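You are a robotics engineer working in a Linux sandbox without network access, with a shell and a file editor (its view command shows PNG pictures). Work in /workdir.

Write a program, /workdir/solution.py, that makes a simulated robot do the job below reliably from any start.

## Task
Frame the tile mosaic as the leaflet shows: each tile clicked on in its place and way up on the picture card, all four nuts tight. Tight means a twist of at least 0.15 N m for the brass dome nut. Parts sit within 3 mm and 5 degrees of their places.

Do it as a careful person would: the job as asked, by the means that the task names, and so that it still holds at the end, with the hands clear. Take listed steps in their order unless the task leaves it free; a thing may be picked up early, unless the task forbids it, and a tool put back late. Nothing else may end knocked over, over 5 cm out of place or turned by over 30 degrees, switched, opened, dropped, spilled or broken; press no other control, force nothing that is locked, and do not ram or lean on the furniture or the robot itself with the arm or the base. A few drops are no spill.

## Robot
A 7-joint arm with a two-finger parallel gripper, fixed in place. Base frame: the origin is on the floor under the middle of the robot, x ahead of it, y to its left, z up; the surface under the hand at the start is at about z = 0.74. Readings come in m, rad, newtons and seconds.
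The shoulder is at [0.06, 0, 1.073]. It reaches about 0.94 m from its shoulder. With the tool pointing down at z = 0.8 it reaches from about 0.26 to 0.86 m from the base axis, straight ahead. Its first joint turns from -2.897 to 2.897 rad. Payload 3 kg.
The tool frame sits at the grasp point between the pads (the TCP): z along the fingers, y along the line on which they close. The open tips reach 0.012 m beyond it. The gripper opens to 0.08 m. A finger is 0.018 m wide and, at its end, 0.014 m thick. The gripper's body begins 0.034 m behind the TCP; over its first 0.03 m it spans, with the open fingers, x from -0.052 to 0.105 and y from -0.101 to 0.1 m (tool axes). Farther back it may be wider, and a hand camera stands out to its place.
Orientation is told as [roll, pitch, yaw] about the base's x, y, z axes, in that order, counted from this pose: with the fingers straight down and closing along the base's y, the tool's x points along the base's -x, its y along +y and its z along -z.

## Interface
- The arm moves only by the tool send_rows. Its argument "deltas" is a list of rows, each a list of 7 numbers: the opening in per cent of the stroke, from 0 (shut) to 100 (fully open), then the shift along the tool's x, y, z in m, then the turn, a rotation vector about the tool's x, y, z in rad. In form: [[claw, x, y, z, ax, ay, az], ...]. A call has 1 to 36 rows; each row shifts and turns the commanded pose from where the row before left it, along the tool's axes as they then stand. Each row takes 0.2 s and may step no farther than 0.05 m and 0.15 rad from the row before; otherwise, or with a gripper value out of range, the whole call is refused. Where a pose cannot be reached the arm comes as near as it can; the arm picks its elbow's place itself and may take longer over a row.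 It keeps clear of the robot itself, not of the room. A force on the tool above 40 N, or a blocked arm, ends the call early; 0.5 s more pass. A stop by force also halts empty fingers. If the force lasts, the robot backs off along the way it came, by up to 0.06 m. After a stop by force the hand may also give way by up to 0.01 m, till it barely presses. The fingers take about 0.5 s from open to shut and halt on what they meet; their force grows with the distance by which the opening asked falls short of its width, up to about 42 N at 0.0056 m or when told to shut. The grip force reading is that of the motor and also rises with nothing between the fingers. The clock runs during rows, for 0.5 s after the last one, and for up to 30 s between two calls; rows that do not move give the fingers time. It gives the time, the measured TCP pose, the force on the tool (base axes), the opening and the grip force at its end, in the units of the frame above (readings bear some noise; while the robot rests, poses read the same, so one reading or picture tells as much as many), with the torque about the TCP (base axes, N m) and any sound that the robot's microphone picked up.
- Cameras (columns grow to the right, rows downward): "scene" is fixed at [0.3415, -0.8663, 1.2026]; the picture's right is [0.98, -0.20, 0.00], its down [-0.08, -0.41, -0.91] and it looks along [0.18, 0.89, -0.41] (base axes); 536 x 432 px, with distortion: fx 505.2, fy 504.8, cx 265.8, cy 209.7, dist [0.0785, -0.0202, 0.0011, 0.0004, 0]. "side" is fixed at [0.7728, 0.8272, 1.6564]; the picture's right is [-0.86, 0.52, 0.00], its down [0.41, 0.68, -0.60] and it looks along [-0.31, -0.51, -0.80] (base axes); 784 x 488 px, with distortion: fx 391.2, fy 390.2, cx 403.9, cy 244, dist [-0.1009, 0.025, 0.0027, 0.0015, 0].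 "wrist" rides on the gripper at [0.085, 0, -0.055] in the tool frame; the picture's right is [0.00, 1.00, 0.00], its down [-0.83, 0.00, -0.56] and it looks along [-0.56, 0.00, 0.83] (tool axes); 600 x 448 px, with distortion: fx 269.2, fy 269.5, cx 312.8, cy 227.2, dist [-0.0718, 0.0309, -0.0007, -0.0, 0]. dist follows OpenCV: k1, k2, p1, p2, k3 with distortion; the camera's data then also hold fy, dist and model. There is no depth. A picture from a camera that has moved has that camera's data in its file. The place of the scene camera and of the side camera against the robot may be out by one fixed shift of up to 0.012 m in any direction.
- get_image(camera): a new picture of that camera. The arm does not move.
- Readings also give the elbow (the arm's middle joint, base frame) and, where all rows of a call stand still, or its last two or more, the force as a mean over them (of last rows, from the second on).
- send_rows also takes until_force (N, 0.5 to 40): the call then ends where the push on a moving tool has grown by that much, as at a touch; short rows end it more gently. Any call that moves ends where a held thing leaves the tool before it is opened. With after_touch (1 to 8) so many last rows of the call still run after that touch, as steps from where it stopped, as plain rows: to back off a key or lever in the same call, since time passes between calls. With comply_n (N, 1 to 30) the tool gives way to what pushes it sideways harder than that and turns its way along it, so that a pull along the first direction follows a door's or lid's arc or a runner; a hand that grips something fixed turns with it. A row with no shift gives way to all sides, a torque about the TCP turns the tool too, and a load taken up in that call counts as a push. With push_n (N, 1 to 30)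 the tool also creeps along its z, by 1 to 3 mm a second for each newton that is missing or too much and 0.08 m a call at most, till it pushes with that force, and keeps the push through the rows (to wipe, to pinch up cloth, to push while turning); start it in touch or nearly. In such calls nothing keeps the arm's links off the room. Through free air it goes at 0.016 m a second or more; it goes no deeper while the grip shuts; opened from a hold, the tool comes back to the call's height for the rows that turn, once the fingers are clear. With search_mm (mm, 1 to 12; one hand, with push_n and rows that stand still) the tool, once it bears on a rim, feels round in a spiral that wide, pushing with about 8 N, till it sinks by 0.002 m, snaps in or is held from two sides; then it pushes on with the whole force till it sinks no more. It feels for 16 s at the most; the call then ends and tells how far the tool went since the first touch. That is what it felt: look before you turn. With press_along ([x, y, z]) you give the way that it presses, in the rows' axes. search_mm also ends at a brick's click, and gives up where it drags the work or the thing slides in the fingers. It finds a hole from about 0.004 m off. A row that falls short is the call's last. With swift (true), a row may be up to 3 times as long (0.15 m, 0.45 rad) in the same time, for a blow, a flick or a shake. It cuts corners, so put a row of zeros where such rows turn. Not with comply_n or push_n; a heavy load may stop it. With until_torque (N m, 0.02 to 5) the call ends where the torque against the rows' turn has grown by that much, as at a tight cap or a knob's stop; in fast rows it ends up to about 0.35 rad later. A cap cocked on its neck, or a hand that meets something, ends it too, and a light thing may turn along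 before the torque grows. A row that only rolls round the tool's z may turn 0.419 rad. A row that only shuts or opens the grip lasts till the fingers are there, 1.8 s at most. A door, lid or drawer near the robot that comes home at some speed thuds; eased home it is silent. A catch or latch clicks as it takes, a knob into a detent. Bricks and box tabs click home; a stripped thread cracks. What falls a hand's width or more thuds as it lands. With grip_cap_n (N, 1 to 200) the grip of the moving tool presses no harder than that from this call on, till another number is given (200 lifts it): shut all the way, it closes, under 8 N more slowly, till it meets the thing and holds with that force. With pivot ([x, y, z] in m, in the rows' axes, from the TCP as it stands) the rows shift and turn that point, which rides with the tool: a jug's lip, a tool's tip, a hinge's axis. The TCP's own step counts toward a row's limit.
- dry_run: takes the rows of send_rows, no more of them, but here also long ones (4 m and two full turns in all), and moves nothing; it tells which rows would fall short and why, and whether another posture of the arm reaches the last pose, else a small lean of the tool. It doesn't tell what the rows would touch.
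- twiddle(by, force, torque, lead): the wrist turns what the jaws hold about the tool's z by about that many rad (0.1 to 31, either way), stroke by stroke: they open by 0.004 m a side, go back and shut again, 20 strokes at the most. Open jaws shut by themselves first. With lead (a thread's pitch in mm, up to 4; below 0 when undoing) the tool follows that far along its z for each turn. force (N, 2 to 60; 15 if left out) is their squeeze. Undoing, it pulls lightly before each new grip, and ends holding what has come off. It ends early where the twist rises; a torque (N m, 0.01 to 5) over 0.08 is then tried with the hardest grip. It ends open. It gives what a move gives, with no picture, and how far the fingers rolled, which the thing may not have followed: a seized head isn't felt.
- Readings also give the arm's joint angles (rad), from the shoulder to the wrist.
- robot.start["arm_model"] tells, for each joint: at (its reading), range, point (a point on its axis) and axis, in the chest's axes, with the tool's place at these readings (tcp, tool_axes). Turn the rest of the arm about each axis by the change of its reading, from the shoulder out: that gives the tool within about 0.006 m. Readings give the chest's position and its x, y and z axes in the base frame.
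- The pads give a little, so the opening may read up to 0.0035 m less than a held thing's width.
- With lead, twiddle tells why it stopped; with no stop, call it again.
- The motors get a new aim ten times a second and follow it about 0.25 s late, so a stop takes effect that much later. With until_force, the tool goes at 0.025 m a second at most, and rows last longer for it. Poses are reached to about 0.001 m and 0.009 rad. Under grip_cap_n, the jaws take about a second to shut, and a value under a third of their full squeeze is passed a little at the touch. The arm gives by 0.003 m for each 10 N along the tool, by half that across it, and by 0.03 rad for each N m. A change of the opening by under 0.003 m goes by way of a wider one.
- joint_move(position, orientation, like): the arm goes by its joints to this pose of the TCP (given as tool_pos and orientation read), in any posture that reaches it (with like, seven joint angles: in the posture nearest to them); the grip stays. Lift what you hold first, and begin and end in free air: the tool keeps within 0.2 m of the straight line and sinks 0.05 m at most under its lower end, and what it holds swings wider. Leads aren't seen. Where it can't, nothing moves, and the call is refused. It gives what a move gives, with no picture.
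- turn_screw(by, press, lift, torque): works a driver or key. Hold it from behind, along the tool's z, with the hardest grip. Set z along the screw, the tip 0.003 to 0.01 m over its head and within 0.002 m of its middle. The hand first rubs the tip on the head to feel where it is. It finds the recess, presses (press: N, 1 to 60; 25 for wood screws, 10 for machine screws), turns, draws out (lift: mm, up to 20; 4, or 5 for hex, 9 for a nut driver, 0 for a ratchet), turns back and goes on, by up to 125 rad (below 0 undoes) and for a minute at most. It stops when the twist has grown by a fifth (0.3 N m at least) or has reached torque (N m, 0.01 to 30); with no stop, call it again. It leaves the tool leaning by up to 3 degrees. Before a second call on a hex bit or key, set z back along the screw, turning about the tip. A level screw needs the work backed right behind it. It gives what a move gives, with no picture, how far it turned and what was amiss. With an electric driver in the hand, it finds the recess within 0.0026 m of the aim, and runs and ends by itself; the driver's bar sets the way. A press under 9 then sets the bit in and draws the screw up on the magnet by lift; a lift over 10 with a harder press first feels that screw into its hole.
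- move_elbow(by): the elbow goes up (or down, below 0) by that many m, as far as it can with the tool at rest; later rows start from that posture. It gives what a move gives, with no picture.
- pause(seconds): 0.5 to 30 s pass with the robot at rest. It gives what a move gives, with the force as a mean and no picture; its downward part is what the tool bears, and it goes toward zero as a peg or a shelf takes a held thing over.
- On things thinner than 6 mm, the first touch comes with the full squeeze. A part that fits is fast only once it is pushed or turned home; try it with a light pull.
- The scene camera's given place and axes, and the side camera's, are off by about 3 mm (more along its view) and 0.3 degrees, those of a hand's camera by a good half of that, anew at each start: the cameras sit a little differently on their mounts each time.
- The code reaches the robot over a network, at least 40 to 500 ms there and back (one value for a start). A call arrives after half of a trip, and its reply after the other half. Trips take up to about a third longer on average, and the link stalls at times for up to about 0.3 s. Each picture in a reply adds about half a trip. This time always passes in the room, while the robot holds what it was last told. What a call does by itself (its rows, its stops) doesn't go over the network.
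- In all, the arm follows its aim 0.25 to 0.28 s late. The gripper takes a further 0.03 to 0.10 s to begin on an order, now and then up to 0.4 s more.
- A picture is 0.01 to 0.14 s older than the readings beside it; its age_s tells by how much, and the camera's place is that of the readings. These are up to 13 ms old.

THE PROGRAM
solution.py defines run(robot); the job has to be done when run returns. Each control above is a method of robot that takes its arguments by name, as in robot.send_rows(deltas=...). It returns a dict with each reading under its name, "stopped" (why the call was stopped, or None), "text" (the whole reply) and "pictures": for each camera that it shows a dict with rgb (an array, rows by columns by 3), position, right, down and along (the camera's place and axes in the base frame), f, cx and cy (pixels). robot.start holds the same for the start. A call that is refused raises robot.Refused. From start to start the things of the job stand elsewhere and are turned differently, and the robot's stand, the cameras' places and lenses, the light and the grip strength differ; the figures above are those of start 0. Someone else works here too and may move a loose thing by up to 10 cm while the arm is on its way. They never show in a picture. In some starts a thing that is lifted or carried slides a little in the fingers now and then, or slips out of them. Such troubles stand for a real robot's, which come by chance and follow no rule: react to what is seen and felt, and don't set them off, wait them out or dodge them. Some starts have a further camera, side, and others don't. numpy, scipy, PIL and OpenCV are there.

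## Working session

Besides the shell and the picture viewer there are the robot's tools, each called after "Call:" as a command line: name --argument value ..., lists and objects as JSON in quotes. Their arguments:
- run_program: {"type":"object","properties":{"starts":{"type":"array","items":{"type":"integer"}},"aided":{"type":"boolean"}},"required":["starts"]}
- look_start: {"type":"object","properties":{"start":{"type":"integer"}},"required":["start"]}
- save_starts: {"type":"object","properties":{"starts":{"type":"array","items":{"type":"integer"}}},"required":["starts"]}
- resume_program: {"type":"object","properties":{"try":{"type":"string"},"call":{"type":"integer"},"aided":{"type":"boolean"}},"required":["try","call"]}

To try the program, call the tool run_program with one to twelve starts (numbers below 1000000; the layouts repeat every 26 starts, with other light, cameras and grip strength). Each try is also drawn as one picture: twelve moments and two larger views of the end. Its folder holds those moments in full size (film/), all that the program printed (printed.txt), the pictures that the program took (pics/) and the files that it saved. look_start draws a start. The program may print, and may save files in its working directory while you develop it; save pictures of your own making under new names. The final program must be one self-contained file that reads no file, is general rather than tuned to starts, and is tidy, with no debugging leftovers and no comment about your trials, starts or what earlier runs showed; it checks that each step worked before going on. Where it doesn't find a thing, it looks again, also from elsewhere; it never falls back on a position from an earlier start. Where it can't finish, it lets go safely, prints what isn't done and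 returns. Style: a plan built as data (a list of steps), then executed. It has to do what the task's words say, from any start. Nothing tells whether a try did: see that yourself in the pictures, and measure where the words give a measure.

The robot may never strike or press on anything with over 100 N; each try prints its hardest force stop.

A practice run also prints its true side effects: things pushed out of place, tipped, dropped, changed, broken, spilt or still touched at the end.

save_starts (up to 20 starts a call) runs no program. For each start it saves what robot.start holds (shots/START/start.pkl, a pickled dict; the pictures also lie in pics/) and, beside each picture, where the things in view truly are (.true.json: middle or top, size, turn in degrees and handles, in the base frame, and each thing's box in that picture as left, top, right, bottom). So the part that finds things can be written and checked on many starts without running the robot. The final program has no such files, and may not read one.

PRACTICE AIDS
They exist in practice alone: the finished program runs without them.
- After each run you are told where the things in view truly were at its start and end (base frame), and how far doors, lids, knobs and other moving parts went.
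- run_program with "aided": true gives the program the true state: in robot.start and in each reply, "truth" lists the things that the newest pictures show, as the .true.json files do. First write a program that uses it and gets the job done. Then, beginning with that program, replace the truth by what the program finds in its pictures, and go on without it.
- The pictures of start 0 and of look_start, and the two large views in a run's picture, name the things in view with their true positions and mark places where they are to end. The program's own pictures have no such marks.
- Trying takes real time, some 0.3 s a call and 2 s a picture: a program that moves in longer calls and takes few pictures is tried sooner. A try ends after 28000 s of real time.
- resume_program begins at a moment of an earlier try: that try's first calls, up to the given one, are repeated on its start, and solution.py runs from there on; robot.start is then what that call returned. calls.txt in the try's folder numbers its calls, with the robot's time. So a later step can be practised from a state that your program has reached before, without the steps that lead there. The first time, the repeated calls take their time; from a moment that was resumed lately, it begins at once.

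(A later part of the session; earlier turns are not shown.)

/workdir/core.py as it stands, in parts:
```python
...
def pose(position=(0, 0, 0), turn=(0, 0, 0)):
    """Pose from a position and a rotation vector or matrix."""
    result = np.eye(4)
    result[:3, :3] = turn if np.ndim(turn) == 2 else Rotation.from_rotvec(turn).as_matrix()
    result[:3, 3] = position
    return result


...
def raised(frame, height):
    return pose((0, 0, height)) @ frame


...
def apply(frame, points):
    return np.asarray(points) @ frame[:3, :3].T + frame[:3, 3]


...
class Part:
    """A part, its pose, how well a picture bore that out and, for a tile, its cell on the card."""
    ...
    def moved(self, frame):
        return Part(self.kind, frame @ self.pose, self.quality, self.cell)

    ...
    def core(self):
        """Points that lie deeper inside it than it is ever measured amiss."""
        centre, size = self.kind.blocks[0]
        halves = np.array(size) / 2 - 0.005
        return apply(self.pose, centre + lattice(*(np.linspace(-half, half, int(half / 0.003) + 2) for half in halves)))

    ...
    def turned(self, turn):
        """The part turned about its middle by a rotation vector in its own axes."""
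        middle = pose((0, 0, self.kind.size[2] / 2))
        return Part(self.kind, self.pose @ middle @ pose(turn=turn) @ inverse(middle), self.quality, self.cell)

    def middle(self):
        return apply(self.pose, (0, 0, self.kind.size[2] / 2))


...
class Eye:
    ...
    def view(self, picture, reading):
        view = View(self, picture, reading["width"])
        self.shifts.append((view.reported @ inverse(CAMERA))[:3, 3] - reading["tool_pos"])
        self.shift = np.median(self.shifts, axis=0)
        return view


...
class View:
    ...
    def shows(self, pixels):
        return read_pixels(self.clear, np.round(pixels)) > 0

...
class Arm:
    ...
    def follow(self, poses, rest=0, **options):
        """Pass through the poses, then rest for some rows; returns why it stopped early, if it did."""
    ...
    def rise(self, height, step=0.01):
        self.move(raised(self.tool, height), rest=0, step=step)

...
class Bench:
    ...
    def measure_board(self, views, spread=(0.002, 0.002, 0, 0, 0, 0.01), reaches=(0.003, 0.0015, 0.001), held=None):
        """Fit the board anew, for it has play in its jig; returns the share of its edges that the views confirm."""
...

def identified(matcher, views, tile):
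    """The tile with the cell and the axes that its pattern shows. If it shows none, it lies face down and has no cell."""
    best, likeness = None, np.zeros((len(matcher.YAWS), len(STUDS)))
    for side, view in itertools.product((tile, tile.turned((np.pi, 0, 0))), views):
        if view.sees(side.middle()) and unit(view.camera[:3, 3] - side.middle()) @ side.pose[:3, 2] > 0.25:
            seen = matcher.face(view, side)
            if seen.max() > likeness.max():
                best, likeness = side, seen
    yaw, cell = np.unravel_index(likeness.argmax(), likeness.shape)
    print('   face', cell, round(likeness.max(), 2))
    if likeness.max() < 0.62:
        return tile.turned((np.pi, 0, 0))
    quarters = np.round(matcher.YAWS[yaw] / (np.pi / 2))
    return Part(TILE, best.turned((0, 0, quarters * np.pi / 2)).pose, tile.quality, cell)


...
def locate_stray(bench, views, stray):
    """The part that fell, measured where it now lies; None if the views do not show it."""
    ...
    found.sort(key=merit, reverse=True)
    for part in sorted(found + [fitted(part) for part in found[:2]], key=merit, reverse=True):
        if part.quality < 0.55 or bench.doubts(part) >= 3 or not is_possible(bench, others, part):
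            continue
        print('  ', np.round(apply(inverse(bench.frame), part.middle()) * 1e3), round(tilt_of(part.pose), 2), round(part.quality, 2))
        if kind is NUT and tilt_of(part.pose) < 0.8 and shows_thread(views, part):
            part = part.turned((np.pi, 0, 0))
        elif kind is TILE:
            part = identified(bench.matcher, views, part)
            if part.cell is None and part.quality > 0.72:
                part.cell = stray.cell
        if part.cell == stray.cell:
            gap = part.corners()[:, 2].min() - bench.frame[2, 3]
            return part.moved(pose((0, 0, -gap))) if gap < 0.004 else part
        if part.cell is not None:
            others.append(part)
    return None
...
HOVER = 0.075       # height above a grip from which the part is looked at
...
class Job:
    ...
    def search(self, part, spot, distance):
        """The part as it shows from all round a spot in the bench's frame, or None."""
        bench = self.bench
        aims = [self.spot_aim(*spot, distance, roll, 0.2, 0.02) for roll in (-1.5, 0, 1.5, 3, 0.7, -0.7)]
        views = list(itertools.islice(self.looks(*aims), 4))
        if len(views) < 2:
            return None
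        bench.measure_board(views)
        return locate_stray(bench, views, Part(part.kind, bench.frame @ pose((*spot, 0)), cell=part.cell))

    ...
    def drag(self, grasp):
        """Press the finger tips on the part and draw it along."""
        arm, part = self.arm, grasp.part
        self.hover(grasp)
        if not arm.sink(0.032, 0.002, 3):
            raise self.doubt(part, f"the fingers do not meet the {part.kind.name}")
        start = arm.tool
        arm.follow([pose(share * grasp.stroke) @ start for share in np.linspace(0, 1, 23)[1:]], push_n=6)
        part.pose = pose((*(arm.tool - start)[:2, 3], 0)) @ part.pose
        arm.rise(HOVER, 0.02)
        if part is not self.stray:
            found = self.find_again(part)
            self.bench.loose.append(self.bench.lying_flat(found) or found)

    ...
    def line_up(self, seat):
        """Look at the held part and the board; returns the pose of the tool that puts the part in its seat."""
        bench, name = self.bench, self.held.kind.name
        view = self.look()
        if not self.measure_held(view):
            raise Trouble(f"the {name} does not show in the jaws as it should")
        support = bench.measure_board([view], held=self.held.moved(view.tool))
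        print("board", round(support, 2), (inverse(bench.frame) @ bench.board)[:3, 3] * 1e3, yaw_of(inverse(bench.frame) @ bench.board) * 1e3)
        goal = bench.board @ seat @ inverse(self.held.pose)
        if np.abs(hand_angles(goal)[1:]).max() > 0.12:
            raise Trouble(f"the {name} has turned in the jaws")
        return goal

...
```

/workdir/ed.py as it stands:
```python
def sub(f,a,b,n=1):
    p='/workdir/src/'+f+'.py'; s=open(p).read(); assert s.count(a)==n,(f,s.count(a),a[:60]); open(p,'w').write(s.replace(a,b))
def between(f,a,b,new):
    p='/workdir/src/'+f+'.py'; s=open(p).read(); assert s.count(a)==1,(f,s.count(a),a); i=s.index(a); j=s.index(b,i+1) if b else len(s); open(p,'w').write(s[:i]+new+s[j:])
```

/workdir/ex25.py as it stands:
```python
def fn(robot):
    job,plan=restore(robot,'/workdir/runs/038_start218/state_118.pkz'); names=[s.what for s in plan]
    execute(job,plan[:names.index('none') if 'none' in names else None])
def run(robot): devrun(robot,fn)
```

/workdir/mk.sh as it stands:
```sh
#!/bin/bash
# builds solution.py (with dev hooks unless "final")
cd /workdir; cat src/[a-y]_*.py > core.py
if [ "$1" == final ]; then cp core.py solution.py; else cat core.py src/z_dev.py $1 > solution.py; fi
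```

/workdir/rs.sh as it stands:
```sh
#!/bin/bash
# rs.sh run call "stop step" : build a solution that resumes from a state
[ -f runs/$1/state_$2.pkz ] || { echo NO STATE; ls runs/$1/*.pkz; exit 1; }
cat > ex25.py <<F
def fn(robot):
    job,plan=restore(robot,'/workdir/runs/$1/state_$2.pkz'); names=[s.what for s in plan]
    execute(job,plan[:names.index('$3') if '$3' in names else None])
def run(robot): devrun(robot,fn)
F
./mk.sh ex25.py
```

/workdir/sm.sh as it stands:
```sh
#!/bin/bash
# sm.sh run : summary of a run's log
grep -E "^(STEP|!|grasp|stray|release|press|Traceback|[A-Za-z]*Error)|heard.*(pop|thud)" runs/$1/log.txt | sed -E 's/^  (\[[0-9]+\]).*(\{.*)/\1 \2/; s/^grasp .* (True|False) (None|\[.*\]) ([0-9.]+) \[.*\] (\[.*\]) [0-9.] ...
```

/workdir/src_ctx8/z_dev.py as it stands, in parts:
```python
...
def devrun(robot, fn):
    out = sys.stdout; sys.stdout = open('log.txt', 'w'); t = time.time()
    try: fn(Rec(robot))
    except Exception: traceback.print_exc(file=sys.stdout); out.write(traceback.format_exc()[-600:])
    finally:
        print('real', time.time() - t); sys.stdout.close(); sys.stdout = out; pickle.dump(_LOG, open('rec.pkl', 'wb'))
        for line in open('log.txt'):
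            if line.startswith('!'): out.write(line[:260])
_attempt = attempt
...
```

View /workdir/v/a.png

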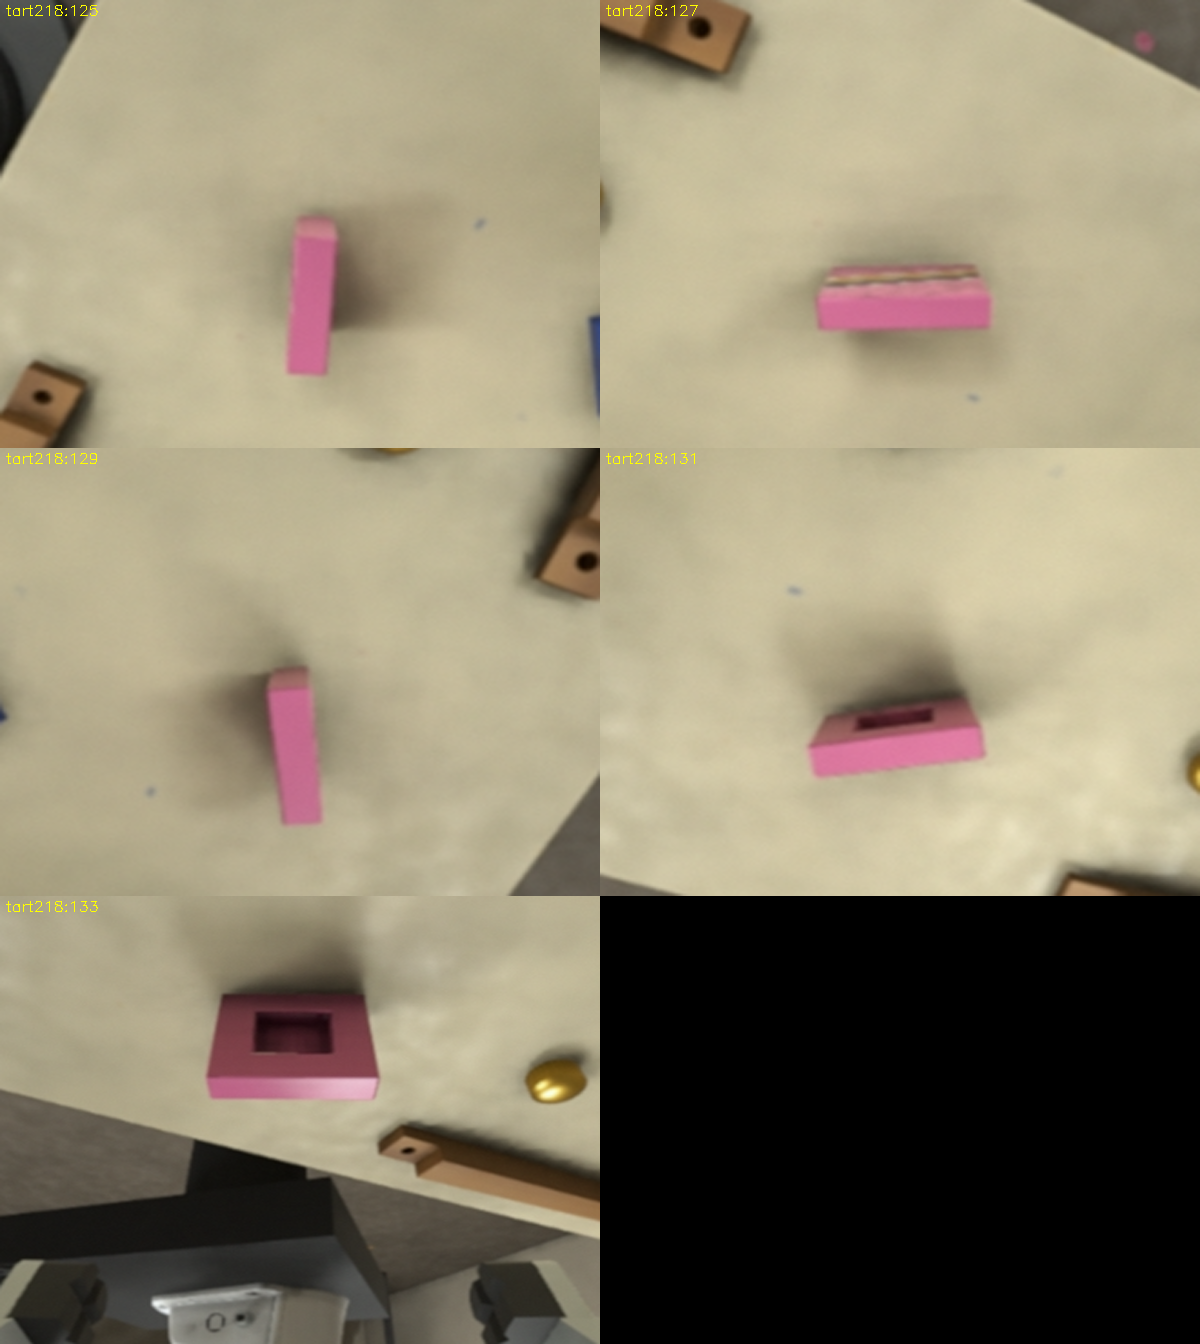

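```bash
cd /workdir && python3 - <<'E'
from ed import *
sub('e_stray','''def identified(matcher, views, tile):
    """The tile with the cell and the axes that its pattern shows. If it shows none, it lies face down and has no cell."""''','''def identified(matcher, views, tile, facing):
    """The tile with the cell and the axes that its pattern shows.

    If it shows none, it has no cell and lies face down or, where it stands on edge, faces the way it was last known to.
    """''')
sub('e_stray','''        return tile.turned((np.pi, 0, 0))
    quarters''','''        way = facing if abs(tile.pose[2, 2]) < 0.5 else (0, 0, -1)
        return tile if tile.pose[:3, 2] @ way > 0 else tile.turned((np.pi, 0, 0))
    quarters''')
sub('e_stray','''identified(bench.matcher, views, part)''','''identified(bench.matcher, views, part, stray.pose[:3, 2])''')
sub('g_job','''        return locate_stray(bench, views, Part(part.kind, bench.frame @ pose((*spot, 0)), cell=part.cell))''','''        return locate_stray(bench, views, part.moved(pose(apply(bench.frame, (*spot, 0)) - part.middle())))''')
sub('g_job','''        arm.rise(HOVER, 0.02)
        if part is not self.stray:''','''        arm.follow([raised(arm.tool, 0.02)])    # after a push the first rise falls short
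        arm.rise(HOVER - 0.02, 0.02)
        if part is not self.stray:''')
E
./rs.sh 038_start218 118 "look the tiles over"; grep -n "stray.pose\|stray.middle" src/*.py
```

```text
src/e_stray.py:93:        return part.quality - apart(part.pose, stray.pose) + (0.06 if kind is NUT and tilt_of(part.pose) < 0.5 else 0)
src/e_stray.py:102:    for guess in spot_strays(bench, views, kind, stray.middle())[:4 if kind in RAILS else 20]:
src/e_stray.py:113:            part = identified(bench.matcher, views, part, stray.pose[:3, 2])
```

Call:
resume_program --try "038_start218" --call 118

```text
start 218: the program ran to its end; ended at 547 s after 117 calls; force stops 0; side effects: none; picture: runs/044_start218/film.png
truly, at the start (base frame, m): long frame rail middle [0.365, 0.224, 0.75], turned -43.0 degrees; short frame rail middle [0.455, 0.532, 0.75], turned 44.0 degrees; long frame rail middle [0.517, 0.153, 0.75], turned -42.0 degrees; short frame rail middle [0.756, 0.113, 0.75], turned 52.0 degrees; brass dome nut middle [0.403, 0.568, 0.747], turned -54.0 degrees; brass dome nut middle [0.296, 0.388, 0.747], turned -114.0 degrees; brass dome nut middle [0.757, -0.01, 0.747], turned 64.0 degrees; brass dome nut middle [0.86, 0.124, 0.747], turned 114.0 degrees; red poured tile middle [0.812, 0.066, 0.746], turned 168.0 degrees; orange poured tile middle [0.321, 0.488, 0.746], turned 110.0 degrees; yellow poured tile middle [0.677, -0.087, 0.746], turned -49.0 degrees; green poured tile middle [0.413, 0.647, 0.746], turned 18.0 degrees; teal poured tile middle [0.311, 0.695, 0.746], turned 65.0 degrees; purple poured tile middle [0.734, -0.155, 0.746], turned -115.0 degrees; pink poured tile middle [0.182, 0.454, 0.746], turned -23.0 degrees;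 white poured tile middle [0.911, -0.002, 0.746], turned -139.0 degrees
truly, at the end (base frame, m): long frame rail middle [0.365, 0.224, 0.75], turned -43.0 degrees; short frame rail middle [0.455, 0.532, 0.75], turned 44.0 degrees; long frame rail middle [0.517, 0.153, 0.75], turned -42.0 degrees; short frame rail middle [0.756, 0.113, 0.75], turned 52.0 degrees; brass dome nut middle [0.403, 0.568, 0.747], turned -54.0 degrees; brass dome nut middle [0.296, 0.388, 0.747], turned -114.0 degrees; brass dome nut middle [0.757, -0.01, 0.747], turned 64.0 degrees; brass dome nut middle [0.86, 0.124, 0.747], turned 114.0 degrees; red poured tile middle [0.513, 0.416, 0.764], turned -45.0 degrees; orange poured tile middle [0.56, 0.37, 0.764], turned -45.0 degrees; yellow poured tile middle [0.607, 0.323, 0.764], turned -44.0 degrees; green poured tile middle [0.653, 0.276, 0.764], turned -44.0 degrees; teal poured tile middle [0.7, 0.23, 0.764], turned -45.0 degrees; purple poured tile middle [0.467, 0.37, 0.764], turned -45.0 degrees; pink poured tile middle [0.513, 0.323, 0.764], turned -45.0 degrees; white poured tile middle [0.56, 0.276, 0.764], turned -45.0 degrees
! The mosaic is framed.
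```

```bash
cd /workdir; cp -r src src_ctx9a; grep -n "print" src/[a-h]_*.py | cut -c1-150
```

```text
src/a_base.py:207:    def footprint(self, margin=0.0):
src/e_bench.py:125:            core = part.moved(pose((0, 0, 0.006))).footprint(-0.008)
src/e_bench.py:132:                under[self.cells(found.footprint())] = 1
src/e_bench.py:138:        around = flat.moved(pose((0, 0, 0.006))).footprint()
src/e_bench.py:156:        under = part.footprint(0.01)
src/e_bench.py:162:        around = part.moved(pose((0, 0, 0.006))).footprint(margin)
src/e_stray.py:71:    print('   face', cell, round(likeness.max(), 2))
src/e_stray.py:96:        close = [other for other in others if distance_to(other.solid(), guess.footprint()).min() < 0.04]
src/e_stray.py:109:        print('  ', np.round(apply(inverse(bench.frame), part.middle()) * 1e3), round(tilt_of(part.pose), 2), round(part.quality, 2
src/f_grasp.py:165:               else part.pose @ pose((0, 0, part.kind.size[2] / 2))).footprint(-0.004)
src/f_grasp.py:224:    spots = sorted(part.moved(pose((0, 0, part.kind.size[2]))).footprint(-0.008),
src/f_grasp.py:263:    load = np.vstack([HAND, held.footprint()]) if held else HAND
src/g_job.py:83:        print("calib", len(views), support)
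src/g_job.py:149:        print("stray", round(found.quality, 2), apply(inverse(bench.frame), found.middle()) * 1e3, round(tilt_of(found.pose), 2), sea
src/g_job.py:190:        print("close", round(quality, 2), (found.middle() - part.middle()) * 1e3)
src/g_job.py:254:        print("held", kind.name, change[:3, 3] * 1e3, turn_of(change) * 1e3, round(first, 2), round(best.quality, 2))
src/g_job.py:267:        print("release", lift, round(play, 4))
src/g_job.py:292:            bench.table[bench.cells(laid.footprint(0.01))] = False
src/g_job.py:315:        print("grasp", place.name, grasp.seat is not None, grasp.stroke, round(grasp.cost, 2), grasp.tool[:3, 3], hand_angles(grasp.t
src/g_job.py:325:        print("board", round(support, 2), (inverse(bench.frame) @ bench.board)[:3, 3] * 1e3, yaw_of(inverse(bench.frame) @ bench.boar
src/g_job.py:354:            print("left", action, (arm.tool[:3, 3] - goal[:3, 3]) * 1e3)
src/g_job.py:373:            print("confirm", place.name, round(found.quality, 2), miss[:3, 3] * 1e3, turn_of(miss) * 1e3)
src/g_job.py:421:            print("press", arm.clicks, len(tiles))
src/h_plan.py:47:        print(f"! {step.what}: {trouble}")
src/h_plan.py:61:    print("! Not done: " + "; ".join(step.what for step in left) if left else "! The mosaic is framed.")
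```

```bash
cd /workdir && python3 - <<'E'
import re
from ed import *
for f in ('e_stray','g_job'):
    p=f'src/{f}.py'; L=open(p).read().split('\n')
    L=[l+'  #DEV' if re.match(r'\s+(print\(|first = best.quality|change = inverse\(jaws\) @ best)',l) else l for l in L]
    open(p,'w').write('\n'.join(L))
sub('g_job','''        support = bench.measure_board([view], held=self.held.moved(view.tool))
        print("board", round(support, 2), ''','''        bench.measure_board([view], held=self.held.moved(view.tool))
        print("board", ''')
sub('h_plan','print(f"! {step.what}: {trouble}")','print(f"Trouble with \\"{step.what}\\": {trouble}.")')
sub('h_plan','''print("! Not done: " + "; ".join(step.what for step in left) if left else "! The mosaic is framed.")''','''print("Not done: " + "; ".join(step.what for step in left) if left else "The mosaic is framed.")''')
sub('z_dev',"if line.startswith('!'): out.write(line[:260])","if line.startswith(('!','Trouble','Not done','The mosaic')): out.write(line.replace('Trouble with ','')[:260])")
E
cat > mk.sh <<'E'
#!/bin/bash
# builds solution.py (with dev hooks and #DEV lines unless "final")
cd /workdir; cat src/[a-y]_*.py > core.py; grep -v '#DEV$' core.py > final.py
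if [ "$1" == final ]; then cp final.py solution.py; else cat core.py src/z_dev.py $1 > solution.py; fi
E
sed -i 's/\^(STEP|!|/^(STEP|!|Trouble|Not done|The mosaic|/' sm.sh; ./mk.sh final; grep -n "print(" solution.py; python3 - <<'E'
import ast,re,collections
s=open('/workdir/solution.py').read(); t=ast.parse(s)
words=collections.Counter(re.findall(r'[A-Za-z_]\w*',s))
defs=[n.name for n in ast.walk(t) if isinstance(n,(ast.FunctionDef,ast.ClassDef))]
names=[n.id for n in ast.walk(t) if isinstance(n,ast.Name) and isinstance(n.ctx,ast.Store)]+[n.attr for n in ast.walk(t) if isinstance(n,ast.Attribute) and isinstance(n.ctx,ast.Store)]
print('once:',[d for d in set(defs+names) if words[d]<2])
loads={n.id for n in ast.walk(t) if isinstance(n,ast.Name) and isinstance(n.ctx,ast.Load)}|{n.attr for n in ast.walk(t) if isinstance(n,ast.Attribute) and isinstance(n.ctx,ast.Load)}
print('never loaded:',[d for d in set(defs+names) if d not in loads])
for f in ast.walk(t):
    if isinstance(f,ast.FunctionDef):
        st={n.id for n in ast.walk(f) if isinstance(n,ast.Name) and isinstance(n.ctx,ast.Store)}|{a.arg for a in f.args.args}
        ld={n.id for n in ast.walk(f) if isinstance(n,ast.Name) and isinstance(n.ctx,ast.Load)}
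        u=st-ld-{'_','self'}
        if u: print(f.name,u)
print(len(s.split('\n')),max(map(len,s.split('\n'))),sum(len(l)>130 for l in s.split('\n')))
E
./mk.sh
```

```text
207:    def footprint(self, margin=0.0):
1024:            core = part.moved(pose((0, 0, 0.006))).footprint(-0.008)
1031:                under[self.cells(found.footprint())] = 1
1037:        around = flat.moved(pose((0, 0, 0.006))).footprint()
1055:        under = part.footprint(0.01)
1061:        around = part.moved(pose((0, 0, 0.006))).footprint(margin)
1160:        close = [other for other in others if distance_to(other.solid(), guess.footprint()).min() < 0.04]
1351:               else part.pose @ pose((0, 0, part.kind.size[2] / 2))).footprint(-0.004)
1410:    spots = sorted(part.moved(pose((0, 0, part.kind.size[2]))).footprint(-0.008),
1449:    load = np.vstack([HAND, held.footprint()]) if held else HAND
1773:            bench.table[bench.cells(laid.footprint(0.01))] = False
2020:        print(f"Trouble with \"{step.what}\": {trouble}.")
2034:    print("Not done: " + "; ".join(step.what for step in left) if left else "The mosaic is framed.")
once: ['run']
never loaded: ['_', '__init__', 'run']
2039 135 4
```

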